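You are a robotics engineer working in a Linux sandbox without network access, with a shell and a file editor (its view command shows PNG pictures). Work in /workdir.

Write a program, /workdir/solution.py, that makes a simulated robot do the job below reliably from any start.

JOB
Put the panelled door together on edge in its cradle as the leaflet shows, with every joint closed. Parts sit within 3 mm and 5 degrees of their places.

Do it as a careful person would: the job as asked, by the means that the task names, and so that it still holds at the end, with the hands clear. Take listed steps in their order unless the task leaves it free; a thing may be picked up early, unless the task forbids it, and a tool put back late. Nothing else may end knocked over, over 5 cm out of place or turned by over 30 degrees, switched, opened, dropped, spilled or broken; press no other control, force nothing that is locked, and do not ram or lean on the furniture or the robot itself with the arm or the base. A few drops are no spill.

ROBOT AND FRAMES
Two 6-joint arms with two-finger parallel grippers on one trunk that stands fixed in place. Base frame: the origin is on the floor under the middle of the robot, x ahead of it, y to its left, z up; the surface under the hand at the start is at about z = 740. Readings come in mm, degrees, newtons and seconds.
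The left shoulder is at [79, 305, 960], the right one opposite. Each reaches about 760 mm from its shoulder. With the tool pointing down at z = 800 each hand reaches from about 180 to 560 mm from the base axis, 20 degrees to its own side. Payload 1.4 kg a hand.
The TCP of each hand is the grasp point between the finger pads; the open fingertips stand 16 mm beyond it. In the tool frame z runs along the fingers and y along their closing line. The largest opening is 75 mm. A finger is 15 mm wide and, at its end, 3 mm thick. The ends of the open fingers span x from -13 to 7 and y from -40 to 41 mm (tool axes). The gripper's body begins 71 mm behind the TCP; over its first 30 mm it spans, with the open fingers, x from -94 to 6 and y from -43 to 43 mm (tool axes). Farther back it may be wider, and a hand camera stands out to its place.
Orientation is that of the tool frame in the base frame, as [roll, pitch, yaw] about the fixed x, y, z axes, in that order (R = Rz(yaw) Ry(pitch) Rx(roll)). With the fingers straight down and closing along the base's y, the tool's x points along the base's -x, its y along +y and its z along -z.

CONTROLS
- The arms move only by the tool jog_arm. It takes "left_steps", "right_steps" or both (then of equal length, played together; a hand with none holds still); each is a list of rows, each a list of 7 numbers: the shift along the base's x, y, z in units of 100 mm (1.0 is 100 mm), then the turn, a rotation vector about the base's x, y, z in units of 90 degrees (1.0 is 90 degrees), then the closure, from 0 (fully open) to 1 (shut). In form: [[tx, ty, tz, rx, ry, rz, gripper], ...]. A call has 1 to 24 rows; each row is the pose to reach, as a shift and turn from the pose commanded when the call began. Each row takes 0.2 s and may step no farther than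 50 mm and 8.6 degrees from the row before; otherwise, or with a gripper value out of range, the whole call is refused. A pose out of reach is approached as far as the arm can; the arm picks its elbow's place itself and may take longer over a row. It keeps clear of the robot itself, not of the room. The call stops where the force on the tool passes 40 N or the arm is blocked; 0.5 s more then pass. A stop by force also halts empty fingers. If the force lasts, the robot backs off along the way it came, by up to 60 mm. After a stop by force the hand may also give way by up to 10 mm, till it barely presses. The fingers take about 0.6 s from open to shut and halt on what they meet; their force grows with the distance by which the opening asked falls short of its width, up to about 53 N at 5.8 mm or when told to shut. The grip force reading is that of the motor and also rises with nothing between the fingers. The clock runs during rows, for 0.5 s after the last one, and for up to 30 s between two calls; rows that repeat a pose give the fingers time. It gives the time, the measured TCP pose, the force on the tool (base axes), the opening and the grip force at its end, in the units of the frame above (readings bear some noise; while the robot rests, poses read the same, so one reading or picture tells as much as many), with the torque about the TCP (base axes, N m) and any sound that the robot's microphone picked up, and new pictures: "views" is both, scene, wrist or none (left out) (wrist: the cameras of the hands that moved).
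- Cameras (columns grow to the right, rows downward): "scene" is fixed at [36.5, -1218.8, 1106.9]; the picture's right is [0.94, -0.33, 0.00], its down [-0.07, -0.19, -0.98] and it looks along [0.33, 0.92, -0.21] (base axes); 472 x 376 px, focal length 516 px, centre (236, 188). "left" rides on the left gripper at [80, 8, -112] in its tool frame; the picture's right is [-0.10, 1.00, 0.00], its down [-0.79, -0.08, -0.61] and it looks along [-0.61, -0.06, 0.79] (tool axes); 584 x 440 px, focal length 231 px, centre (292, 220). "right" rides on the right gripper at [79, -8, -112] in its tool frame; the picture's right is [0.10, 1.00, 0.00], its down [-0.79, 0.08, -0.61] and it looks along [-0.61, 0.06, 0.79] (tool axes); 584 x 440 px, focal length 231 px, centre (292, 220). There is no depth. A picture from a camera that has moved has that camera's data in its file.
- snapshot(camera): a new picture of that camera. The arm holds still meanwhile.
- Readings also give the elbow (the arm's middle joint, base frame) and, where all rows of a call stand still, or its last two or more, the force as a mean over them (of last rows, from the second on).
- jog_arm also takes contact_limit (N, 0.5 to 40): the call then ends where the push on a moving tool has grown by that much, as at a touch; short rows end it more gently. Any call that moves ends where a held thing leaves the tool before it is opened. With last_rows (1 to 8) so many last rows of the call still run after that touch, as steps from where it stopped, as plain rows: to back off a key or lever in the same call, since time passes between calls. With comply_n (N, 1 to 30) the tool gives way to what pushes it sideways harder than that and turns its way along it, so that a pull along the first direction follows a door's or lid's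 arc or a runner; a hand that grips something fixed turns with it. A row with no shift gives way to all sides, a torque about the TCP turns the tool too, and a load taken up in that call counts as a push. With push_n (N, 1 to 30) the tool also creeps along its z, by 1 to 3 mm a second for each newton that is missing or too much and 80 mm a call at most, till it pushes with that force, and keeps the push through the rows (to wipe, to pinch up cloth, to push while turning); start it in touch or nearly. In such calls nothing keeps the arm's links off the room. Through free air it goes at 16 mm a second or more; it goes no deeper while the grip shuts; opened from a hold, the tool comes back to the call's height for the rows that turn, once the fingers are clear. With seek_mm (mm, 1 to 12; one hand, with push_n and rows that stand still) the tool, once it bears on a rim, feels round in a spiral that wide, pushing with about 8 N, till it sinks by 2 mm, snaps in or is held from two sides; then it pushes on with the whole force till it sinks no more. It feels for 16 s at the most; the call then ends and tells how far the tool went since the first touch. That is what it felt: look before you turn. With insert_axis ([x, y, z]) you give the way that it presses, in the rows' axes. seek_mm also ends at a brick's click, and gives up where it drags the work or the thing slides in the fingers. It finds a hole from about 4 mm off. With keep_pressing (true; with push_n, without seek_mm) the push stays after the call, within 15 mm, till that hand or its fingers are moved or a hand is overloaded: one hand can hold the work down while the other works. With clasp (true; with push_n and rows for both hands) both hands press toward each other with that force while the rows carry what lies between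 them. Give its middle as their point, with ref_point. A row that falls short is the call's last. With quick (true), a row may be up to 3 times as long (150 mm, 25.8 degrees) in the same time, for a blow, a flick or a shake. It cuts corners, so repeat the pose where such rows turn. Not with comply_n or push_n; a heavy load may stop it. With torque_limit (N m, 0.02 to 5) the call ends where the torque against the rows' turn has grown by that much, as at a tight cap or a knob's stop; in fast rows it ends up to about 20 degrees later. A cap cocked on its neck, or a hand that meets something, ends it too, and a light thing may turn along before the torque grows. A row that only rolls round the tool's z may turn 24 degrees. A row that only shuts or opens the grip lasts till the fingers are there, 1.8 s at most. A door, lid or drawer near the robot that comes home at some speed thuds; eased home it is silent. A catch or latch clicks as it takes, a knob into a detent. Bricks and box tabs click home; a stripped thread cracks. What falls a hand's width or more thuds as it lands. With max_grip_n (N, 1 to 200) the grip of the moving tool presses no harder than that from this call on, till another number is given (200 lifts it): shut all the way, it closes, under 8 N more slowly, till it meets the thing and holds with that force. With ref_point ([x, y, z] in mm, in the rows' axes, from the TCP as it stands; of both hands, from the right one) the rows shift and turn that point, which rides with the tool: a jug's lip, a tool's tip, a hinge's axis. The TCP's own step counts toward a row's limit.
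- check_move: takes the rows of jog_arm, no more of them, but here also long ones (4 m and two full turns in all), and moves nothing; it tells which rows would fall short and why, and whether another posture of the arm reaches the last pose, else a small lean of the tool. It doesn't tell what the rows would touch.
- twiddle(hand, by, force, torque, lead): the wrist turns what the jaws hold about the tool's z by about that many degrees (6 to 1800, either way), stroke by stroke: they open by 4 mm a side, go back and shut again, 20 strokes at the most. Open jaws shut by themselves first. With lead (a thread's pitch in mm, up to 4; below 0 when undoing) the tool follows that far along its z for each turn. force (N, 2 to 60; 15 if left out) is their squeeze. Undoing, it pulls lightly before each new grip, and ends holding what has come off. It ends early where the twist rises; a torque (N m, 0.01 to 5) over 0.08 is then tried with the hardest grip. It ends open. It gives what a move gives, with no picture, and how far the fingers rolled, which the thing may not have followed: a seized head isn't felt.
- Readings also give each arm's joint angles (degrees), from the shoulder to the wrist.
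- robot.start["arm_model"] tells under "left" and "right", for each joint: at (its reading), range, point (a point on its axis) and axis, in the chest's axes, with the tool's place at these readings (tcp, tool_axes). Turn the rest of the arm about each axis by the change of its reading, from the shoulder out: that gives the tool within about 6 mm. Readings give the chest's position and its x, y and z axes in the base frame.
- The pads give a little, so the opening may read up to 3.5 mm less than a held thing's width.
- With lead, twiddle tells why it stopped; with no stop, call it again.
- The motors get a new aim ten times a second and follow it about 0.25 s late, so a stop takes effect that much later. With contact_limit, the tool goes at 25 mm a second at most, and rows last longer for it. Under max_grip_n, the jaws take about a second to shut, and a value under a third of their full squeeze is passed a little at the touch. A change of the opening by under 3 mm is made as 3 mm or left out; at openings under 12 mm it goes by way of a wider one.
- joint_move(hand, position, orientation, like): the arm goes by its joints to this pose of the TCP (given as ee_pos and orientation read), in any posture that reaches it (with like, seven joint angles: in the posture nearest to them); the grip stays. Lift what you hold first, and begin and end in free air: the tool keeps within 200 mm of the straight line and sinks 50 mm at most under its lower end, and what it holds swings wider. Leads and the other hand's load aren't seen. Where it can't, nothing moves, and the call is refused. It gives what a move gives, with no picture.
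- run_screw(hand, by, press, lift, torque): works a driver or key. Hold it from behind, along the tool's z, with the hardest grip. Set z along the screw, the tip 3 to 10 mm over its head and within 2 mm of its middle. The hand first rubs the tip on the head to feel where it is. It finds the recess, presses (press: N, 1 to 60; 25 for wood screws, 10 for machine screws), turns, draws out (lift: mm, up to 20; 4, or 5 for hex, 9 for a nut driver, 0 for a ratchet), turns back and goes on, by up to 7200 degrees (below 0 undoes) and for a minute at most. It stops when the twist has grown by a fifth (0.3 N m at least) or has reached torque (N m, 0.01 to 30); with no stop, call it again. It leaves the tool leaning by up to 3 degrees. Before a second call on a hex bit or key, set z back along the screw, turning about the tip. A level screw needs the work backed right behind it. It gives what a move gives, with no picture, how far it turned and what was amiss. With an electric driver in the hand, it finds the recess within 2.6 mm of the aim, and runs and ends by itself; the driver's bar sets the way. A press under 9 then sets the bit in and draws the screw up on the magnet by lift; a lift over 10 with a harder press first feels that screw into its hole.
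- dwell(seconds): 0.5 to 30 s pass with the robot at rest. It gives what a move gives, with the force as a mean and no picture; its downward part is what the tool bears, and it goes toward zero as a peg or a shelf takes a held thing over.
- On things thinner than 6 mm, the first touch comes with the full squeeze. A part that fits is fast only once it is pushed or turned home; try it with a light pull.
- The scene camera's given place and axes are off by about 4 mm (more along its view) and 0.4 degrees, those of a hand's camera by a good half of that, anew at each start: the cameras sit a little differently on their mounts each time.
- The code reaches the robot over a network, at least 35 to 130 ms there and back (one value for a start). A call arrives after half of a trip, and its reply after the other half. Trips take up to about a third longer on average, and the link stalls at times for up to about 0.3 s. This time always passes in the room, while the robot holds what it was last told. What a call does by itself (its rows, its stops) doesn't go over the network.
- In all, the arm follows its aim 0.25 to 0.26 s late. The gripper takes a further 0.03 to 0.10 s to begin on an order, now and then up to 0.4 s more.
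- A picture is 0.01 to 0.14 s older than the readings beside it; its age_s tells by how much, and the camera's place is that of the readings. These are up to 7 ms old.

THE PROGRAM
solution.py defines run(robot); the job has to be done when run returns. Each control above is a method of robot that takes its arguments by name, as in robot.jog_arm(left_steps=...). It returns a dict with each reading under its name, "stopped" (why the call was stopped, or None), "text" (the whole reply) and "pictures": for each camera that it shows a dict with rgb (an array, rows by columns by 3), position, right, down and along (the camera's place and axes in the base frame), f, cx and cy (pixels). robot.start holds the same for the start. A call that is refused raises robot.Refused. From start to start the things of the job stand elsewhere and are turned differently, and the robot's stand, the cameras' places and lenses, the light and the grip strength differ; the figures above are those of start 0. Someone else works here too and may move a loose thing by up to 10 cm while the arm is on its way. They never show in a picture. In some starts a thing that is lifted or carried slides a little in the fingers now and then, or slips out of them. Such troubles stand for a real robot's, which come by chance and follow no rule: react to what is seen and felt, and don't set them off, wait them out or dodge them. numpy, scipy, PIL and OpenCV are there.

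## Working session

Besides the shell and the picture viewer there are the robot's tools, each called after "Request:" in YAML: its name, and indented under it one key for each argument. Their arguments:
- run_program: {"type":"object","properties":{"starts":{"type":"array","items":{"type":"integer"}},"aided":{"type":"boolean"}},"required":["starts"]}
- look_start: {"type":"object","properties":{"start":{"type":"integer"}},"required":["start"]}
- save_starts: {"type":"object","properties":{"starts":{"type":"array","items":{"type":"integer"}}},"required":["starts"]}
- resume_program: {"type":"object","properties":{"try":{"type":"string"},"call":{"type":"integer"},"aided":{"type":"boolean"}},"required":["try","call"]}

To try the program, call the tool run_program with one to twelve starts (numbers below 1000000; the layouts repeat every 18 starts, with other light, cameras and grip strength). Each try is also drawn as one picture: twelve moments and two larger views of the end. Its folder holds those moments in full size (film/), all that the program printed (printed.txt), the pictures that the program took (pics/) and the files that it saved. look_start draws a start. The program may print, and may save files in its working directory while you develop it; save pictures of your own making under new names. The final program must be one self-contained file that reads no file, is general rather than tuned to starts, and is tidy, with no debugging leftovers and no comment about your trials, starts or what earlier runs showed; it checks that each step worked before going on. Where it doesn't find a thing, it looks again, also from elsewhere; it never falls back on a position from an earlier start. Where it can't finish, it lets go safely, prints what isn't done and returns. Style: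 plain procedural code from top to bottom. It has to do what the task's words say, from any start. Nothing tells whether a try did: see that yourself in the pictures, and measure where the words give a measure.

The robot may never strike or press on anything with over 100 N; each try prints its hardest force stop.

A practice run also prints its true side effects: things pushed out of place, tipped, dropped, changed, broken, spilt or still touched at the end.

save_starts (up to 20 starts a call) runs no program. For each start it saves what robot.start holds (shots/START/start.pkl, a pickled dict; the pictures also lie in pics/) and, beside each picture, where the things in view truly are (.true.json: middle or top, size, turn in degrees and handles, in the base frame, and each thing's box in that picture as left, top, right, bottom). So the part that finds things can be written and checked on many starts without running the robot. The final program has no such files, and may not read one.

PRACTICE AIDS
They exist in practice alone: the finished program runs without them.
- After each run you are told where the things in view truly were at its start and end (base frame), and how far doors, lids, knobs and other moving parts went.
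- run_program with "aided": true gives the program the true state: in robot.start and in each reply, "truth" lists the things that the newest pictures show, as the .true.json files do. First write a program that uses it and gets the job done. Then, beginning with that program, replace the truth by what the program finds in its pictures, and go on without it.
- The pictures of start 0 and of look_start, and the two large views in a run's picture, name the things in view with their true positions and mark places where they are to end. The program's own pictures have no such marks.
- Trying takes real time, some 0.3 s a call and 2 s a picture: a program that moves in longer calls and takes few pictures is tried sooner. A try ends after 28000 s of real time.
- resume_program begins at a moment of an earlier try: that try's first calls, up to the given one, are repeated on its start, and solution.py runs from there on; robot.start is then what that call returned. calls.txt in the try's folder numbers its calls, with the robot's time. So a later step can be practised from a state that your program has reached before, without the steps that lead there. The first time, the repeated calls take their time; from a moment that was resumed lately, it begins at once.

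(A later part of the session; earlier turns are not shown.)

```bash
cd /workdir; ls; wc -l src/*.py; ls runs | tail -20; cat src/a_kin.py src/b_see.py
```

```text
__pycache__
dev
old
pics
runs
shots
solution.py
src
start0
  153 src/a_kin.py
  185 src/b_see.py
  217 src/c_world.py
  257 src/d_move.py
  334 src/e_find.py
  199 src/f_grasp.py
  374 src/g_work.py
 1719 total
020_start35
021_start35
022_start0
023_start0
024_start19
024_start31
025_start19
025_start31
026_start19
026_start31
027_start31
028_start31
029_start36
029_start44
029_start49
029_start50
030_start36
030_start44
030_start49
030_start50
"""Puts the panelled door together in its cradle.

The hand cameras are fitted to box models of the parts. A Kalman filter turns these fits into the poses of the parts
and the errors of both arms. Grasps and paths are planned on that estimate, and the joints are mated by touch.
Lengths are in mm, angles in degrees, forces in N. A part's x is its thickness, its y runs along the door, its z up.
"""
from contextlib import suppress
from functools import cache
from itertools import islice
from types import SimpleNamespace

import cv2
import numpy as np
from scipy.sparse.csgraph import dijkstra
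from scipy.spatial.transform import Rotation as Rot

HANDS = ("left", "right")
OTHER = {"left": "right", "right": "left"}
SIDE = {"left": 1.0, "right": -1.0}
Q_LOW = np.array([-148.0, -88.0, 18.0, -88.0, 2.0, -118.0])
Q_HIGH = np.array([173.0, 118.0, 175.0, 88.0, 178.0, 118.0])
EX, EY, EZ = np.eye(3)


# ---------------------------------------------------------------- poses and arm kinematics

def pose(R=None, p=(0.0, 0.0, 0.0)):
    R = np.eye(3) if R is None else R
    T = np.zeros(np.broadcast_shapes(R.shape[:-2], np.shape(p)[:-1]) + (4, 4))
    T[..., :3, :3], T[..., :3, 3], T[..., 3, 3] = R, p, 1.0
    return T


def rot(vector):
    return cv2.Rodrigues(np.radians(np.asarray(vector, float)))[0]


def twist(e):
    return pose(rot(e[3:]), e[:3])


def turn_of(T):
    return Rot.from_matrix(T[..., :3, :3]).as_rotvec(degrees=True)


def inv(T):
    R = np.swapaxes(T[..., :3, :3], -1, -2)
    return pose(R, -(R @ T[..., :3, 3:])[..., 0])


def apply(T, points):
    points = np.asarray(points, float)
    if points.ndim == 1:
        return T[..., :3, :3] @ points + T[..., :3, 3]
    return points @ np.swapaxes(T[..., :3, :3], -1, -2) + T[..., None, :3, 3]


def shifted(T, d):
    return pose(T[..., :3, :3], T[..., :3, 3] + d)


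def turned(T, vector, point):
    """The pose T turned about a point of the base frame."""
    R = rot(vector)
    return pose(R, point - R @ point) @ T


def between(A, B, s):
    return pose(rot(s * turn_of(B @ inv(A))) @ A[:3, :3], (1 - s) * A[:3, 3] + s * B[:3, 3])


def adjoint(T):
    """Maps a small motion in the frame T to the same motion about the base frame's origin."""
    R = T[:3, :3]
    return np.block([[R, np.radians(np.cross(T[:3, 3], R.T)).T], [np.zeros((3, 3)), R]])


def chain(hand, q):
    """Points and axes of the six joints, and the tool's pose, for one posture or many."""
    s = SIDE[hand]
    q1, q2, q3, q4, q5, q6 = np.moveaxis(np.radians(q)[..., None], -2, 0)
    phi, psi, theta, swing, roll = -s * q1, q2 + q3 - np.pi / 2, q2 + q3 + q4 - np.pi / 2, s * (q5 - np.pi / 2), -s * q6
    out, n = np.cos(phi) * EX + np.sin(phi) * EY, np.cos(phi) * EY - np.sin(phi) * EX
    base = (60.0, 300.0 * s, 960.0) + 0 * out
    shoulder = base + 20 * out
    elbow = shoulder + 264 * (np.sin(q2) * out + np.cos(q2) * EZ)
    fore = elbow + (245 * np.cos(psi) + 60 * np.sin(psi)) * out + (60 * np.cos(psi) - 245 * np.sin(psi)) * EZ
    u, v = np.cos(theta) * out - np.sin(theta) * EZ, np.sin(theta) * out + np.cos(theta) * EZ
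    wrist = fore + 74 * u
    z, y0 = np.cos(swing) * u + np.sin(swing) * n, np.cos(swing) * n - np.sin(swing) * u
    x, y = np.sin(roll) * y0 - np.cos(roll) * v, np.cos(roll) * y0 + np.sin(roll) * v
    return (np.stack([base, shoulder, elbow, fore, wrist, wrist], -2),
            np.stack([0 * n - s * EZ, n, n, n, s * v, -s * z], -2),
            pose(np.stack([x, y, z], -1), wrist + 166.3 * z + 44 * x))


def fk(hand, q):
    return chain(hand, q)[2]


def ik(hand, T):
    """Joint angles for tool poses (one or many); NaN where the arm is too short."""
    s = SIDE[hand]
    x, z = T[..., :3, 0], T[..., :3, 2]
    w = T[..., :3, 3] - 166.3 * z - 44 * x - (60.0, 300.0 * s, 960.0)
    phi = np.arctan2(w[..., 1], w[..., 0])
    c, sn = np.cos(phi), np.sin(phi)
    zr, zn = c * z[..., 0] + sn * z[..., 1], c * z[..., 1] - sn * z[..., 0]
    xr, xn = c * x[..., 0] + sn * x[..., 1], c * x[..., 1] - sn * x[..., 0]
    theta = (np.arctan2(-z[..., 2], zr) + np.pi / 2) % (2 * np.pi) - np.pi / 2
    r = np.hypot(w[..., 0], w[..., 1]) - 20 - 74 * np.cos(theta)
    h = w[..., 2] + 74 * np.sin(theta)
    d, fore = np.hypot(r, h), np.hypot(245, 60)
    with np.errstate(invalid="ignore"):
        swing = np.arcsin(np.clip(zn, -1, 1))
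        q2 = np.arctan2(r, h) - np.arccos((d * d + 264 ** 2 - fore ** 2) / (2 * 264 * d))
    psi = np.arctan2(264 * np.cos(q2) - h, r - 264 * np.sin(q2)) + np.arctan2(60, 245)
    xu = xr * np.cos(theta) - x[..., 2] * np.sin(theta)
    xv = xr * np.sin(theta) + x[..., 2] * np.cos(theta)
    roll = np.arctan2(np.cos(swing) * xn - np.sin(swing) * xu, -xv)
    return np.degrees(np.stack([-s * phi, q2, psi - q2 + np.pi / 2, theta - psi, np.pi / 2 + s * swing, -s * roll], -1))


def leeway(q):
    """Degrees left to the nearest joint limit; negative for postures that the arm can't take."""
    return np.nan_to_num(np.minimum(q - Q_LOW, Q_HIGH - q), nan=-99.0).min(-1)


def jacobian(hand, q, point):
    """Shift of a point that rides on the tool, and the turn, per degree of each joint."""
    points, axes, _ = chain(hand, q)
    return np.swapaxes(np.concatenate([np.radians(np.cross(axes, point[..., None, :] - points)), axes], -1), -1, -2)


def gravity(hand, q):
    """Torque (N m) that the arm's weight puts on each joint."""
    points, axes, T = chain(hand, q)
    middles = [(points[..., k, :] + points[..., min(k + 1, 5), :]) / 2 for k in range(1, 5)] + [apply(T, (-35, 0, -90))]
    torque = 0.0
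    for k, (mass, middle) in enumerate(zip((1.47, 0.98, 0.47, 0.4, 0.8), middles)):
        lever = middle[..., None, :] - points
        torque += 0.00981 * mass * (lever[..., 0] * axes[..., 1] - lever[..., 1] * axes[..., 0]) * (np.arange(6) < k + 2)
    return torque


def read_pose(reading, hand):
    R = Rot.from_euler("xyz", reading[hand + "_orientation"], degrees=True).as_matrix()
    return pose(R, reading[hand + "_ee_pos"])


def tool(p, yaw=0.0, tilt=0.0, roll=0.0):
    """Tool pose: fingers down, tilted forward, headed by yaw and rolled about the fingers."""
    return pose(rot(yaw * EZ) @ rot((180 - tilt) * EY) @ rot(roll * EZ), p)


# ---------------------------------------------------------------- edges of box models in a picture

GAMMA = 2.2


def blocks(boxes, stuff="robot"):
    """A body made of boxes (x0, x1, y0, y1, z0, z1)."""
    boxes = np.array(boxes, float).reshape(-1, 3, 2)
    return {"low": boxes.min(-1), "high": boxes.max(-1), "stuff": stuff}


def solid(boxes, stuff, rims=(), blunt=np.inf):
    """A body with points along its edges and along further rims, none farther than blunt from z = 0."""
    model = blocks(boxes, stuff)
    lines = [(np.array(a, float), np.array(b, float), False) for a, b in rims]
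    for low, high in zip(model["low"], model["high"]):
        for k in range(3):
            for a, b in ((low, low), (low, high), (high, low), (high, high)):
                corner = np.where(np.arange(3) == (k + 1) % 3, a, b)
                lines.append((np.where(np.arange(3) == k, low, corner), np.where(np.arange(3) == k, high, corner), True))
    found = []
    for start, end, boxed in lines:
        length = np.linalg.norm(end - start)
        t = (end - start) / length
        s = np.arange(0.5, length, 1.0)
        P = start + s[:, None] * t
        keep = np.abs(P[:, 2]) < blunt
        if boxed:
            u, v = np.roll(t, 1) * 0.02, np.roll(t, 2) * 0.02
            Q = P[:, None, None] + np.array([u + v, u - v, v - u, -u - v])[:, None]
            keep &= np.all((Q > model["low"]) & (Q < model["high"]), -1).any(-1).sum(-1) % 2 == 1
        found.append((P[keep], np.tile(t, (keep.sum(), 1)), np.minimum(s, length - s)[keep]))
    model["points"], model["tangents"], model["room"] = (np.concatenate(a) for a in zip(*found))
    return model


def gripper_mask(hand, opening, shape):
    """Where a hand's camera sees its own gripper."""
    s = np.clip(opening / 75.0, 0, 1)
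    outlines = [([(291, 187), (292, 210), (290, 335), (245, 335), (221, 299), (228, 279), (279, 213)],
                 [(230, 192), (236, 210), (235, 335), (187, 350), (123, 305), (135, 287), (215, 215)]),
                ([(292, 187), (304, 212), (350, 270), (366, 316), (345, 360), (303, 300), (291, 200)],
                 [(357, 182), (377, 206), (452, 259), (488, 307), (440, 364), (367, 300), (353, 195)]),
                ([(188, 305), (360, 298), (360, 340), (180, 340)], [(300, 300), (480, 290), (440, 340), (300, 340)]),
                ([(187, 335), (428, 326), (438, 386), (383, 441), (224, 441), (186, 398), (173, 378)],) * 2]
    mask = np.zeros(shape[:2], np.uint8)
    for shut, wide in outlines:
        cv2.fillPoly(mask, [np.round((1 - s) * np.array(shut) + s * np.array(wide)).astype(np.int32)], 1)
    mask = cv2.dilate(mask, cv2.getStructuringElement(cv2.MORPH_ELLIPSE, (19, 19)))
    return (mask if hand == "left" else mask[:, ::-1]) > 0


def camera_pose(picture):
    u, _, vt = np.linalg.svd(np.array([picture["right"], picture["down"], picture["along"]]).T)
    return pose(u @ vt, picture["position"])


def project(view, X):
    return view["f"] * X[..., :2] / np.maximum(X[..., 2:], 1.0) + view["centre"]


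def cast(scene, rays):
    """Depth, index of the thing and face normal where rays from the camera first meet the scene."""
    depth, thing, normal = np.full(len(rays), np.inf), np.full(len(rays), -1), np.zeros((len(rays), 3))
    for k, (model, T) in enumerate(scene):
        origin = -T[:3, :3].T @ T[:3, 3]
        d = 1.0 / (rays @ T[:3, :3] + 1e-12)[:, None]
        a, b = (model["low"] - origin) * d, (model["high"] - origin) * d
        near = np.minimum(a, b)
        enter = near.max(-1)
        enter[(enter > np.maximum(a, b).min(-1)) | (enter < 0)] = np.inf
        box = enter.argmin(1)
        first = enter[np.arange(len(rays)), box]
        hit = np.flatnonzero(first < depth)
        depth[hit], thing[hit] = first[hit], k
        normal[hit] = T[:3, :3].T[near[hit, box[hit]].argmax(-1)]
    return depth, thing, normal


def visible_edges(view, scene, wanted, spacing=5.0):
    """Points on the edges that should show. The scene lists (model, pose in the camera's frame)."""
    height, width = view["mask"].shape
    found = []
    for k in wanted:
        model, T = scene[k]
        X, t = apply(T, model["points"]), model["tangents"] @ T[:3, :3].T
        uv = project(view, X)
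        step = project(view, X + t) - uv
        speed = np.linalg.norm(step, axis=1) + 1e-9
        i = np.flatnonzero((X[:, 2] > 15) & np.all((uv > 4) & (uv < (width - 5, height - 5)), 1)
                           & (model["room"] * speed > 1.5))
        i = i[~view["mask"][uv[i, 1].astype(int), uv[i, 0].astype(int)]]
        i = i[np.diff(np.floor(np.cumsum(speed[i]) / spacing), prepend=-1) > 0]
        found.append((np.full(len(i), k), i, X[i], uv[i], step[i] / speed[i, None]))
    thing, index, X, uv, along = (np.concatenate(a) for a in zip(*found))
    across = np.c_[-along[:, 1], along[:, 0]]
    pixels = np.vstack([uv, uv - 1.2 * across, uv + 1.2 * across])
    depth, hit, normal = cast(scene, np.c_[(pixels - view["centre"]) / view["f"], np.ones(len(pixels))])
    depth, hit, normal = depth.reshape(3, -1), hit.reshape(3, -1), normal.reshape(3, -1, 3)
    stuff = np.array([m["stuff"] for m, _ in scene] + [""])[hit]
    alike = (stuff[1] == stuff[2]) & (np.abs((normal[1] * normal[2]).sum(1)) > 0.9)
    rim = np.abs(depth[1] - X[:, 2]) + np.abs(depth[2] - X[:, 2]) < 0.1 * X[:, 2]
    keep = (depth[0] > X[:, 2] - 0.7) & ((hit[1] == thing) | (hit[2] == thing)) & (~alike | rim)
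    keep &= (stuff[1] != "robot") & (stuff[2] != "robot")
    outward = (stuff[2] == "table").astype(float) - (stuff[1] == "table")
    edges = {"thing": thing, "index": index, "X": X, "uv": uv, "across": across, "outward": outward}
    return {key: value[keep] for key, value in edges.items()}


def edge_profiles(view, edges, reach):
    """How much of an edge the picture shows at each half pixel across the expected edges."""
    s = np.arange(-reach - 0.5, reach + 0.51, 0.5)
    across = edges["across"]
    along = np.c_[across[:, 1], -across[:, 0]]
    grid = (edges["uv"][:, None] + s[:, None] * across[:, None]).astype(np.float32)
    strips = [cv2.remap(view["light"], grid + np.float32(a * along[:, None]), None, cv2.INTER_CUBIC,
                        borderMode=cv2.BORDER_REPLICATE) for a in (-1.6, 0.0, 1.6)]
    light = sum(strips) / 3
    colour = 255 * np.maximum(light, 0) ** (1 / GAMMA)
    gradient = np.linalg.norm(light[:, 2:] - light[:, :-2], axis=-1)
    contrast = np.linalg.norm(colour[:, 4:] - colour[:, :-4], axis=-1) / (1.2 + colour[:, 2:-2].mean(-1) / 55)
    redness = (colour[..., 0] - colour[..., 1]) / (colour.sum(-1) + 40)
    redness = np.pad(redness, ((0, 0), (3, 3)), "edge")
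    drop = (redness[:, :-8] - redness[:, 8:]) * edges["outward"][:, None]
    trust = np.where(edges["outward"][:, None] != 0, np.clip(0.6 + 14 * drop, 0.05, 1.2), 0.8)
    hidden = cv2.remap(view["mask"].astype(np.uint8), grid[:, 1:-1].copy(), None, cv2.INTER_NEAREST,
                       borderMode=cv2.BORDER_CONSTANT, borderValue=1) > 0
    left, middle, right = gradient[:, :-2], gradient[:, 1:-1], gradient[:, 2:]
    peak = (middle > left) & (middle >= right) & (contrast > 3) & ~hidden[:, 1:-1]
    peak &= middle > 0.3 * cv2.dilate(gradient, np.ones((1, 9), np.uint8))[:, 1:-1]
    place = s[2:-2] + 0.25 * (left - right) / np.minimum(left - 2 * middle + right, -1e-9) * peak
    strength = peak * trust[:, 1:-1] * contrast ** 2 / (contrast ** 2 + 100)
    return place, strength


def nearest_edges(place, strength, blur):
    """For each expected offset, the offset of the likeliest edge and how well it fits."""
    rows = np.arange(len(place))[:, None]
    top = np.argsort(-strength, 1)[:, :8]
    at, weight = place[rows, top], strength[rows, top]
    s = (np.arange(place.shape[1]) - (place.shape[1] - 1) / 2) * 0.5
    fit = weight[:, None] / (1 + ((at[:, None] - s[:, None]) / blur) ** 2) ** 2
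    best = fit.argmax(-1)
    return at[rows, best], fit.max(-1)


def edge_jacobian(view, edges):
    """Pixels across each edge per mm of shift and per degree of turn about the camera, in its axes."""
    X, n = edges["X"], edges["across"]
    g = np.c_[n, -(n * X[:, :2]).sum(1) / X[:, 2]] * (view["f"] / X[:, 2:])
    return np.c_[g, np.radians(np.cross(X, g))]


def align(view, edges, J, known, tries, reach):
    """The best change of unit-variance parameters, now at known, for edges that move by J per unit of them."""
    place, strength = edge_profiles(view, edges, reach)
    rows = np.arange(len(J))
    spread = np.percentile(np.linalg.norm(J, axis=1), 80)
    E = np.random.default_rng(0).normal(size=(tries, J.shape[1])) * min(1.1, reach / 2.5 / spread)
    E[0] = 0
    for blur in [b for b in (6.0, 3.0) if b < reach / 2] + [1.6, 0.9]:
        at, fit = nearest_edges(place, strength, blur)
        for _ in range(4):
            cell = np.round(2 * E @ J.T + (place.shape[1] - 1) / 2).astype(int)
            inside = (cell >= 0) & (cell < place.shape[1])
            cell = np.clip(cell, 0, place.shape[1] - 1)
            target, quality = at[rows, cell], fit[rows, cell] * inside
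            weight = quality / (0.7 * blur) ** 2
            score = quality.sum(1) - 0.5 * ((E + known) ** 2).sum(1)
            H = (J.T * weight[:, None]) @ J + np.eye(J.shape[1])
            E = np.linalg.solve(H, ((weight * target) @ J - known)[..., None])[..., 0]
        order = np.argsort(-score)
        result = E[order[0]], H[order[0]], quality[order[0]]
        E = E[order[:max(1, len(E) // 2)]]
    return result


def sample(view, image, X):
    """An image's values at points of the camera's frame, and whether the camera sees there."""
    uv = project(view, X).astype(np.float32).reshape(-1, X.shape[-2], 2)
    values = cv2.remap(image, uv, None, cv2.INTER_LINEAR)
    hidden = cv2.remap(view["mask"].astype(np.uint8), uv, None, cv2.INTER_NEAREST, borderValue=1)
    return values.reshape(X.shape[:-1] + image.shape[2:]), (hidden.reshape(X.shape[:-1]) == 0) & (X[..., 2] > 10)
```

```bash
cd /workdir; cat src/c_world.py src/d_move.py
```

```text
# ---------------------------------------------------------------- the things, and what is known of them and the arms

TABLE = 740.0
STAND = (-150, 155, -460, 460, 600, 865)
BOTH = (1, -1)
STILE_RIMS = np.array([((x * half, s * y0, 18), (x * half, s * y1, 18)) for x in BOTH for s in BOTH
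                       for half, y0, y1 in ((4.2, 0, 8.5), (3.3, 8.5, 112), (4.2, 112, 132))]
                      + [((-4.2, s * 132, 18), (4.2, s * 132, 18)) for s in BOTH])
MODELS = {
    "cradle": solid([(-40, 40, -170, 170, 0, 12)] + [(-26, 26, s * 140.5, s * 156, 12, 34) for s in BOTH]
                    + [(x * 10.5, x * 26, s * 96, s * 140.5, 12, 34) for x in BOTH for s in BOTH], "beech"),
    "bottom stile": solid([(-10, 10, -140, 140, -18, 18)], "ash", STILE_RIMS),
    "top stile": solid([(-10, 10, -140, 140, -18, 18)], "ash", -STILE_RIMS),
    "rail": solid([(-10, 10, -18, 18, -69, 69)] + [(-4, 4, -10, 10, s * 69, s * 87) for s in BOTH], "ash",
                  [((x * 3.3, -18, -69), (x * 3.3, -18, 69)) for x in BOTH], 85),
    "muntin": solid([(-10, 10, -16, 16, -69, 69)] + [(-4, 4, -8.5, 8.5, s * 69, s * 87) for s in BOTH], "ash",
                    [((x * 3.3, s * 16, -69), (x * 3.3, s * 16, 69)) for x in BOTH for s in BOTH], 85),
    "panel": solid([(-3, 3, -50, 50, -75, 75), (-5.5, 5.5, -36, 36, -58, 58)], "walnut"),
    "holder": solid([(-48, 48, -65, 65, 0, 25)], "beech"),
    "leaflet": solid([(0, 1, -210, 210, 0, 305)], "paper"),
}
KINDS = {name: name.removeprefix("first ").removeprefix("second ") for name in (
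    "cradle", "bottom stile", "top stile", "first rail", "second rail", "muntin", "holder", "first panel",
    "second panel", "leaflet")}
STILES = ("bottom stile", "top stile")
RAILS = ("first rail", "second rail")
STICKS = RAILS + ("muntin",)
PANELS = ("first panel", "second panel")
GRIP_WIDTH = {"bottom stile": 20, "top stile": 20, "rail": 36, "muntin": 32, "panel": 11}

# Each arm's errors: joint offsets, backlash, scatter from move to move, bending per N m, its foot, its camera.
OFFSET, PLAY, WOBBLE, BENDING, FOOT, MOUNT = (slice(6 * k, 6 * k + 6) for k in range(6))
ARM_MEAN = np.r_[np.zeros(6), -0.15, -0.04, 0, 0, -0.1, -0.1, np.zeros(6), 0, 0.02, 0, 0.3, 0.2, 0, np.zeros(12)]
ARM_SIGMA = np.r_[[1.8] * 6, [0.08] * 6, 0.06, 0.07, 0.07, 0.1, 0.1, 0.1, 0, 0.05, 0.05, 0.25, 0.25, 0,
                  3, 3, 3, 1.0, 1.0, 0, 2, 2, 3, 0.25, 0.25, 0.25]
ARM_AT = {"left": np.arange(36), "right": np.arange(36, 72)}
THING_AT = {name: np.arange(6) + 72 + 6 * k for k, name in enumerate(KINDS)}
STATES = 72 + 6 * len(KINDS)
STIFFNESS = np.radians([80.0, 80.0, 80.0, 10.0, 10.0, 10.0])
FRICTION = np.array([0.35, 1.0, 0.95, 0.8, 0.7, 0.75])


def new_state(robot):
    S = SimpleNamespace(robot=robot, things={}, arms={}, missing=set(KINDS), in_holder=set(PANELS), done=[], looks=0,
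                        sorted=False, tumbled=set(), failures=[], holder_turn=0.0, left_end=400.0, x=np.zeros(STATES), P=np.zeros((STATES, STATES)))
    for hand in HANDS:
        at = ARM_AT[hand]
        S.x[at], S.P[at, at] = ARM_MEAN, ARM_SIGMA ** 2
        q, picture = ik(hand, read_pose(robot.start, hand)), robot.start["pictures"][hand]
        lens = {"f": picture["f"], "centre": np.array([picture["cx"], picture["cy"]]) - 0.5, "shape": np.shape(picture["rgb"])}
        S.arms[hand] = SimpleNamespace(q=q, aim=q, side=np.zeros(6), lash=np.zeros(6), sag=np.zeros(6),
                                       friction=FRICTION.copy(), closure=0.0, width=robot.start[hand + "_width"], holds=None,
                                       mount=inv(fk(hand, q)) @ camera_pose(picture), lens=lens)
    return S


def fork(S):
    """A copy of the state to try something on."""
    return SimpleNamespace(**{**vars(S), "things": dict(S.things), "x": S.x.copy(), "P": S.P.copy()})


def note_posture(S, hand, q):
    arm, at = S.arms[hand], ARM_AT[hand][WOBBLE]
    if np.abs(q - arm.q).max() > 0.25:
        S.x[at] = S.P[at] = S.P[:, at] = 0
        S.P[at, at] = ARM_SIGMA[WOBBLE] ** 2
    arm.lash = np.where(np.abs(q - arm.q) > 2, arm.side, np.clip(arm.lash + (q - arm.q) / 0.16, -1, 1))
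    arm.q = q


def take_readings(S, reply):
    for hand, arm in S.arms.items():
        note_posture(S, hand, ik(hand, read_pose(reply, hand)))
        arm.width = reply[hand + "_width"]


def foot_pose(S, hand):
    foot = pose(None, (60.0, 300.0 * SIDE[hand], 900.0))
    return foot @ twist(S.x[ARM_AT[hand]][FOOT]) @ inv(foot), foot


def bent(S, hand, q):
    """True joint angles for these readings."""
    errors = S.x[ARM_AT[hand]]
    return q + errors[OFFSET] + errors[BENDING] * gravity(hand, q)


def solve(S, hand, T):
    """The joint readings at which the tool truly has these poses."""
    true = ik(hand, inv(foot_pose(S, hand)[0]) @ T)
    return 2 * true - bent(S, hand, true)


def strain(S, hand):
    """Torque (N m) with which each joint presses on the work."""
    arm = S.arms[hand]
    beyond = arm.aim - arm.q - arm.sag
    return STIFFNESS * (beyond - np.clip(beyond, -1.3 * FRICTION, 1.3 * FRICTION))


def hand_state(S, hand):
    """The tool's true pose, and how it moves with each error."""
    arm, at = S.arms[hand], ARM_AT[hand]
    errors = S.x[at]
    load = gravity(hand, arm.q) - strain(S, hand)
    q = arm.q + errors[OFFSET] + errors[PLAY] * arm.lash + errors[WOBBLE] + errors[BENDING] * load
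    base, foot = foot_pose(S, hand)
    J = adjoint(base) @ jacobian(hand, q, np.zeros(3))
    rows = np.zeros((6, STATES))
    rows[:, at[:30]] = np.hstack([J, J * arm.lash, J, J * load, adjoint(foot)])
    return base @ fk(hand, q), rows


def thing_state(S, name):
    thing = S.things[name]
    T, rows = hand_state(S, thing.hand) if thing.hand else (pose(), np.zeros((6, STATES)))
    T = T @ thing.T @ twist(S.x[THING_AT[name]])
    rows[:, THING_AT[name]] = adjoint(T)
    return T, rows


def camera_state(S, view):
    T, rows = hand_state(S, view["hand"])
    at = ARM_AT[view["hand"]][MOUNT]
    T = T @ S.arms[view["hand"]].mount @ twist(S.x[at])
    rows[:, at] = adjoint(T)
    return T, rows


def hand_pose(S, hand):
    return hand_state(S, hand)[0]


def where(S, name):
    return thing_state(S, name)[0]


def grip_of(S, name):
    """The pose of the tool that holds a part, in the part's frame."""
    return inv(where(S, name)) @ hand_pose(S, S.things[name].hand)


def loosen(S, name, sigma, frame=None):
    """Allows for an unknown shift and turn of a thing, in the given frame or in base axes about its middle."""
    T = where(S, name)
    A = adjoint(inv(T) @ (pose(None, T[:3, 3]) if frame is None else frame)) * sigma
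    S.P[np.ix_(THING_AT[name], THING_AT[name])] += A @ A.T


def define(S, name, T, sigma, rows=0.0, hand=None, frame=None):
    """Gives a thing a pose whose error follows the rows, and is otherwise as large as sigma."""
    carrier, carried = hand_state(S, hand) if hand else (pose(), np.zeros((6, STATES)))
    F = np.eye(STATES)
    F[THING_AT[name]] = adjoint(inv(T)) @ (rows - carried)
    S.P, S.x[THING_AT[name]] = F @ S.P @ F.T, 0
    S.things[name] = SimpleNamespace(T=inv(carrier) @ T, hand=hand)
    loosen(S, name, sigma, frame)


def gripper_body(width):
    steps = ((-13, 6, 9, 16), (-19, 9, 1, 9), (-27, 12, -8, 1), (-38, 15, -18, -8), (-52, 18, -29, -18),
             (-72, 22, -42, -29), (-94, 28, -71, -42))
    boxes = [(x, 7, s * width / 2, s * (width / 2 + y), z0, z1) for x, y, z0, z1 in steps for s in BOTH]
    return blocks(boxes + [(-94, 8, -48, 48, -101, -61), (-79, -9, -36, 36, -200, -101), (-9, 105, -24, 24, -141, -106)])


def arm_bodies(S, hand, q=None):
    """An arm as boxes: gripper, wrist, forearm and upper arm."""
    points, axes, T = chain(hand, bent(S, hand, S.arms[hand].q if q is None else q))
    base = foot_pose(S, hand)[0]
    bodies = [(gripper_body(S.arms[hand].width), base @ T)]
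    for k in (3, 2, 1):
        along = points[k + 1] - points[k]
        length = np.linalg.norm(along)
        R = np.array([along / length, axes[1], np.cross(along / length, axes[1])]).T
        bodies.append((blocks([(-35, length + 35, -45, 45, -40, 103 if k == 3 else 40)]), base @ pose(R, points[k])))
    return bodies


def scene_from(S, view, C):
    """The known things, then the other arm and the room, in the frame of the camera at C."""
    bodies = [(MODELS[KINDS[name]], where(S, name)) for name in S.things] + arm_bodies(S, OTHER[view["hand"]])
    room = [(blocks([STAND]), pose()), (blocks([(100, 860, -650, 900, 700, TABLE - 3)], "table"), pose())]
    return [(model, inv(C) @ T) for model, T in bodies + room]


def fit(S, view, names, limit=40):
    """Fits the named things to a picture. Gives the new x and P, and each thing's count and quality of edges."""
    start, order = S.x, list(S.things)
    values, vectors = np.linalg.eigh(S.P)
    root, e = vectors * np.sqrt(np.maximum(values, 0)), np.zeros(STATES)
    result = start, S.P, {}
    for step in range(5):
        C, camera_rows = camera_state(S, view)
        edges = visible_edges(view, scene_from(S, view, C), [order.index(name) for name in names], 5.0 if step else 7.0)
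        if len(edges["uv"]) < 10:
            break
        pixels, A = edge_jacobian(view, edges) @ adjoint(inv(C)), np.zeros((len(edges["uv"]), STATES))
        for name in names:
            own = edges["thing"] == order.index(name)
            A[own] = pixels[own] @ ((thing_state(S, name)[1] - camera_rows) @ root)
        values, vectors = np.linalg.eigh(A.T @ A)
        V = vectors[:, -max(1, (values > 0.02).sum()):]
        reach = int(np.clip(3 * np.percentile(np.linalg.norm(A, axis=1), 80), 4, (limit, 8, 4, 4, 4)[step]))
        change, H, quality = align(view, edges, A @ V, e @ V, 1 if reach == 4 else reach ** 2 // 6, reach)
        e = V @ (e @ V + change)
        S.x = start + root @ e
        gain = root @ V
        seen = {name: quality[edges["thing"] == order.index(name)] for name in names}
        result = (S.x, S.P - gain @ (np.eye(len(H)) - np.linalg.inv(H)) @ gain.T,
                  {name: (len(q), q.mean()) for name, q in seen.items() if len(q)})
        if step and np.abs(A @ V @ change).max() < 0.7:
            break
    S.x = start
    return result


# ---------------------------------------------------------------- keeping clear of things, and moving

FIXTURES = blocks([(100, 1100, -1100, 1100, 600, TABLE), STAND, (-45, 45, -45, 45, 865, 1700)]
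                  + [(15, 105, s * 255, s * 345, 865, 1000) for s in BOTH])
JOINT_WEIGHT = np.array([1.0, 1.0, 0.8, 0.6, 0.5, 0.3])
UNREACHED = "can't reach there"


class Trouble(Exception):
    """A step that didn't work out."""


class NoWay(Trouble):
    """A place that a hand can't get to."""


@cache
def hand_balls(width):
    """Balls (x, y, z, radius) that make up a gripper with this opening."""
    balls = [(x, y, -76, 15) for x in (-80, -55, -30, -6) for y in (-30, 0, 30)]
    balls += [(-44, 0, -105, 42), (-44, 0, -135, 36), (-44, 0, -166, 48), (88, 0, -123, 24), (50, 0, -123, 10)]
    for z in np.linspace(14, -68, 8):
        far = np.interp(z, (-58, 14), (-91, -11))
        for x in np.linspace(far, 5, int((5 - far) / 15) + 2):
            balls += [(x, s * (width / 2 + y), z, 2) for s in BOTH for y in (2, np.interp(z, (-58, 14), (25, 3)))]
    return np.array(balls, float)


def part_balls(name, T):
    model = MODELS[KINDS[name]]
    sizes = np.ceil((model["high"][0] - model["low"][0]) / 14).astype(int) + 1
    grid = np.meshgrid(*map(np.linspace, model["low"][0], model["high"][0], np.where(sizes > 3, sizes, 2)))
    tips = np.vstack([model["low"], model["high"]])
    points = apply(T, np.vstack([np.stack(grid, -1).reshape(-1, 3), tips]))
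    return np.c_[points, np.zeros(len(points))]


def as_boxes(bodies):
    frames = np.concatenate([inv(T @ pose(None, (m["low"] + m["high"]) / 2)) for m, T in bodies])
    return frames.astype(np.float32), np.concatenate([(m["high"] - m["low"]) / 2 for m, _ in bodies]).astype(np.float32)


def obstacles(S, hand=None, skip=None, extra=()):
    """Boxes to keep clear of: the room, the things, and with a wide berth a hand's fellow and further arm bodies."""
    names = [name for name in S.things if name != skip and S.things[name].hand in (None, OTHER.get(hand))]
    arms = [({"low": model["low"] - 28, "high": model["high"] + 28}, T)
            for model, T in list(extra) + (arm_bodies(S, OTHER[hand]) if hand else [])]
    beyond = blocks([(100, 1100, S.left_end, 1200, 600, TABLE + 115)])
    return as_boxes([(FIXTURES, pose()), (beyond, pose())] + [(MODELS[KINDS[name]], where(S, name)) for name in names] + arms)


def box_distances(boxes, points):
    frames, halves = boxes
    local = (points.astype(np.float32) @ frames[:, :3, :3].reshape(-1, 3).T).reshape(points.shape[:-1] + (-1, 3))
    out = np.abs(local + frames[:, :3, 3]) - halves
    x, y, z = np.moveaxis(np.maximum(out, 0), -1, 0)
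    return np.sqrt(x * x + y * y + z * z) + np.minimum(np.maximum(np.maximum(out[..., 0], out[..., 1]), out[..., 2]), 0)


def gap(balls, T, boxes):
    return (box_distances(boxes, apply(T, balls[:, :3])).min(-1) - balls[:, 3]).min(-1)


def clearance(S, hand, Q, balls, boxes):
    """How near the arm, with these balls on its tool, comes to the boxes in each posture."""
    points, axes, T = chain(hand, bent(S, hand, np.atleast_2d(Q)))
    upper, fore = (points[:, k, None] + np.linspace(0, 1, 5)[:, None] * (points[:, k + 1] - points[:, k])[:, None] for k in (1, 2))
    hand_points = apply(T, balls[:, :3])
    motor = points[:, 4:5] + SIDE[hand] * np.array([[42], [72]]) * axes[:, 4:5]
    centres = apply(foot_pose(S, hand)[0], np.concatenate([hand_points, upper[:, 2:4], fore, motor], 1))
    radii = np.r_[balls[:, 3], 40, 40, 55, 45, 45, 45, 52, 42, 49]
    near = box_distances(boxes, centres[:, np.r_[0:len(balls):7, -9:0]]).min((0, 1)) < 170
    near[0] = True
    own = np.linalg.norm(hand_points[:, :, None] - upper[:, None], axis=-1).min(-1) - balls[:, 3] - 40
    return np.minimum((box_distances((boxes[0][near], boxes[1][near]), centres).min(-1) - radii).min(-1), own.min(-1))


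def carried_balls(S, hand):
    arm = S.arms[hand]
    if arm.holds is None:
        return hand_balls(round(arm.width))
    return np.vstack([hand_balls(round(arm.width)), part_balls(arm.holds, inv(hand_pose(S, hand)) @ where(S, arm.holds))])


def steps_between(hand, a, b, shift, turn):
    """Postures on the joints' straight way from a to b, which move the tool by no more than shift and turn each."""
    T = fk(hand, np.linspace(a, b, 13))
    step = max(np.linalg.norm(np.diff(T[:, :3, 3], axis=0), axis=1).max() / shift,
               np.linalg.norm(turn_of(T[1:] @ inv(T[:-1])), axis=1).max() / turn)
    return np.linspace(a, b, int(12 * step) + 2)[1:]


def way_out(S, hand, q):
    """Postures on the roomiest straight way from a narrow place to free air."""
    balls, boxes, T = carried_balls(S, hand), obstacles(S, hand), fk(hand, bent(S, hand, q))
    ways = []
    for direction in np.stack(np.meshgrid((-1, -0.3, 0, 0.3, 1), (-1, -0.3, 0, 0.3, 1), (0.01, 1)), -1).reshape(-1, 3):
        Q = solve(S, hand, shifted(T, np.arange(0, 200, 8)[:, None] * direction / np.linalg.norm(direction)))
        rooms = np.where(leeway(Q) > 0, clearance(S, hand, np.nan_to_num(Q), balls, boxes), -99)
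        ways += [(rooms[:n].min() + min(rooms[n - 1], 28) / 5 - n / 50, [q, *Q[1:n]]) for n in range(1, len(Q))]
    return max(ways, key=lambda way: way[0])[1]


def route(S, hand, start, goal, margin):
    """Postures that lead from the start to the goal through free air, if there are any."""
    balls, boxes = carried_balls(S, hand), obstacles(S, hand)
    ends = np.array([start, goal])
    room = clearance(S, hand, ends, balls, boxes)

    def free(a, b):
        Q = steps_between(hand, a, b, 16, 4)
        away = np.linalg.norm((Q[:, None] - ends) * JOINT_WEIGHT, axis=-1)
        return np.all(clearance(S, hand, Q, balls, boxes) > np.minimum(room - 2 + margin ** 2 / 480 * away, margin).min(1))

    if free(start, goal):
        return [goal]
    rng = np.random.default_rng(margin)
    moves = [(-back, 0, up) for back in (0, 60, 120) for up in (0, 40, 90, 150, 220)][1:]
    lifted = [solve(S, hand, shifted(T, np.array(moves))) for T in fk(hand, bent(S, hand, ends))]
    spread = start + rng.random((240, 1)) * (goal - start) + rng.normal(size=(240, 6)) * 22 * rng.random((240, 1)) ** 0.5
    nodes = np.vstack(lifted + [spread])
    nodes = nodes[leeway(nodes) > 3]
    nodes = np.vstack([ends, nodes[np.concatenate([clearance(S, hand, Q, balls, boxes) for Q in np.array_split(nodes, 8)]) > margin + 4]])
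    cost = np.linalg.norm((nodes[:, None] - nodes) * JOINT_WEIGHT, axis=-1) ** 1.1 + 8
    checked = set()
    for _ in range(250):
        length, after = dijkstra(cost, indices=1, return_predecessors=True)
        if length[0] > 1e5:
            break
        path = [0]
        while path[-1] != 1:
            path.append(after[path[-1]])
        blocked = next(((a, b) for a, b in zip(path, path[1:])
                        if (a, b) not in checked and not (free(nodes[a], nodes[b]) and not checked.add((a, b)))), None)
        if blocked is None:
            return list(nodes[path[1:]])
        cost[blocked] = cost[blocked[::-1]] = 1e6
    return []


def lose(S, name):
    """Notes that a part has fallen to somewhere below."""
    define(S, name, pose(None, (*where(S, name)[:2, 3], TABLE - 200)), 1.0)
    S.missing, S.tumbled = S.missing | {name}, S.tumbled | ({name} & set(RAILS))


def notice_drop(S):
    """Gives a part up for lost if the fingers that held it have shut."""
    for hand, arm in S.arms.items():
        name = arm.holds
        if name and arm.width < GRIP_WIDTH[KINDS[name]] - 8:
            arm.holds = None
            lose(S, name)
            raise Trouble(f"the {name} has slipped out of the {hand} hand")


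def send(S, hand, aims):
    """Plays joint aims as rows of tool poses, unless they end out of reach. Tells why the hand stopped, if it did."""
    arm = S.arms[hand]
    aims = np.clip(aims, Q_LOW + 0.3, Q_HIGH - 0.3)
    Q = np.vstack([steps_between(hand, a, b, 45, 7.8) for a, b in zip([arm.aim, *aims], aims)])
    for some in np.array_split(Q, (len(Q) + 23) // 24):
        A, T = fk(hand, arm.aim), fk(hand, some)
        rows = np.c_[(T[:, :3, 3] - A[:3, 3]) / 100, turn_of(T @ inv(A)) / 90, np.full(len(T), arm.closure)]
        steps = {hand + "_steps": rows.tolist()}
        if np.abs(rows[-1, :6]).max() > 1e-4 and f" {len(rows)} (row" in S.robot.check_move(**steps)["text"]:
            return UNREACHED
        reply = S.robot.jog_arm(**steps)
        arm.aim = some[-1]
        take_readings(S, reply)
        for each in HANDS:
            if reply["stopped"] and (each == hand or f"({each} hand)" in reply["text"]):
                S.arms[each].aim = S.arms[each].q
        notice_drop(S)
        if "leant on" in reply["text"]:
            raise Trouble(f"the {hand} arm has touched something")
        if reply["stopped"]:
            return "was stopped"
    return None


def lead(S, hand, Q):
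    """Aims that carry the joints through these postures against their friction."""
    arm = S.arms[hand]
    last, aims = arm.q, []
    friction = arm.friction * np.interp(np.abs(Q - arm.q).max(0), (1, 3), (0.75, 1))
    for q in Q:
        moves = np.abs(q - last) > 0.1
        arm.side, last = np.where(moves, np.sign(q - last), arm.side), np.where(moves, q, last)
        aims.append(q + arm.sag + arm.side * friction)
    return np.array(aims)


def move(S, hand, Q):
    """Goes through postures in free air, and learns how far the joints stay behind."""
    arm = S.arms[hand]
    far = np.abs(Q[-1] - arm.q) > 2
    stopped = send(S, hand, lead(S, hand, np.array([*Q, Q[-1], Q[-1]])))
    if stopped:
        raise (NoWay if stopped == UNREACHED else Trouble)(f"the {hand} hand {stopped}")
    behind = np.clip(Q[-1] - arm.q, -1.5, 1.5)
    arm.sag = np.clip(arm.sag + np.where(far, 0.6, 0.35) * behind, -2.5, 2.5)
    arm.friction = np.clip(arm.friction + 0.12 * far * arm.side * behind, 0.7 * FRICTION, 1.4 * FRICTION)


def travel(S, hand, goal):
    """Takes a free way to a posture."""
    if leeway(goal) <= 0:
        raise NoWay(f"the {hand} hand {UNREACHED}")
    Q, out, back = [S.arms[hand].q], [], []
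    way = route(S, hand, Q[0], goal, 24)
    if not way:
        out, back = way_out(S, hand, Q[0]), way_out(S, hand, goal)[::-1]
        way = route(S, hand, out[-1], back[0], 24) or route(S, hand, out[-1], back[0], 12)
    if not way:
        raise NoWay(f"there is no free way for the {hand} hand")
    for q in out[1:] + way + back[1:]:
        Q += [*steps_between(hand, Q[-1], q, 32, 6.5), q]
    move(S, hand, Q[1:])


def postures(S, hand, poses):
    """Readings for these true tool poses, exact near the present one."""
    Q = solve(S, hand, np.array([hand_pose(S, hand), *poses]))
    Q = Q[1:] + S.arms[hand].q - Q[0]
    if not leeway(Q).min() > -1.5:
        raise NoWay(f"the {hand} hand can't reach there")
    return Q


def line(A, B, step):
    """Poses on the straight way from A to B, about step mm apart."""
    length = np.linalg.norm(B[:3, 3] - A[:3, 3]) + 3 * np.linalg.norm(turn_of(B @ inv(A)))
    return [between(A, B, s) for s in np.linspace(0, 1, int(length / step) + 2)[1:]]


def glide(S, hand, T, step=8.0):
    move(S, hand, postures(S, hand, line(hand_pose(S, hand), T, step)))


def settle(S, hand, T, within=1.2, point=(0, 0, 0)):
    """Glides to a pose, and corrects till a point of the tool's frame is near to its place."""
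    for k in range(5):
        now = hand_pose(S, hand)
        if np.linalg.norm(apply(now, point) - apply(T, point)) < within + k / 2 and np.linalg.norm(turn_of(now @ inv(T))) < 1 + k / 4:
            return
        glide(S, hand, T)
    if np.linalg.norm(apply(hand_pose(S, hand), point) - apply(T, point)) > 7:
        raise Trouble(f"something is in the way of the {hand} hand")


def set_fingers(S, hand, opening):
    arm = S.arms[hand]
    arm.closure = float(np.clip(1 - opening / 75, 0, 1))
    return send(S, hand, [arm.aim] * 3)
```

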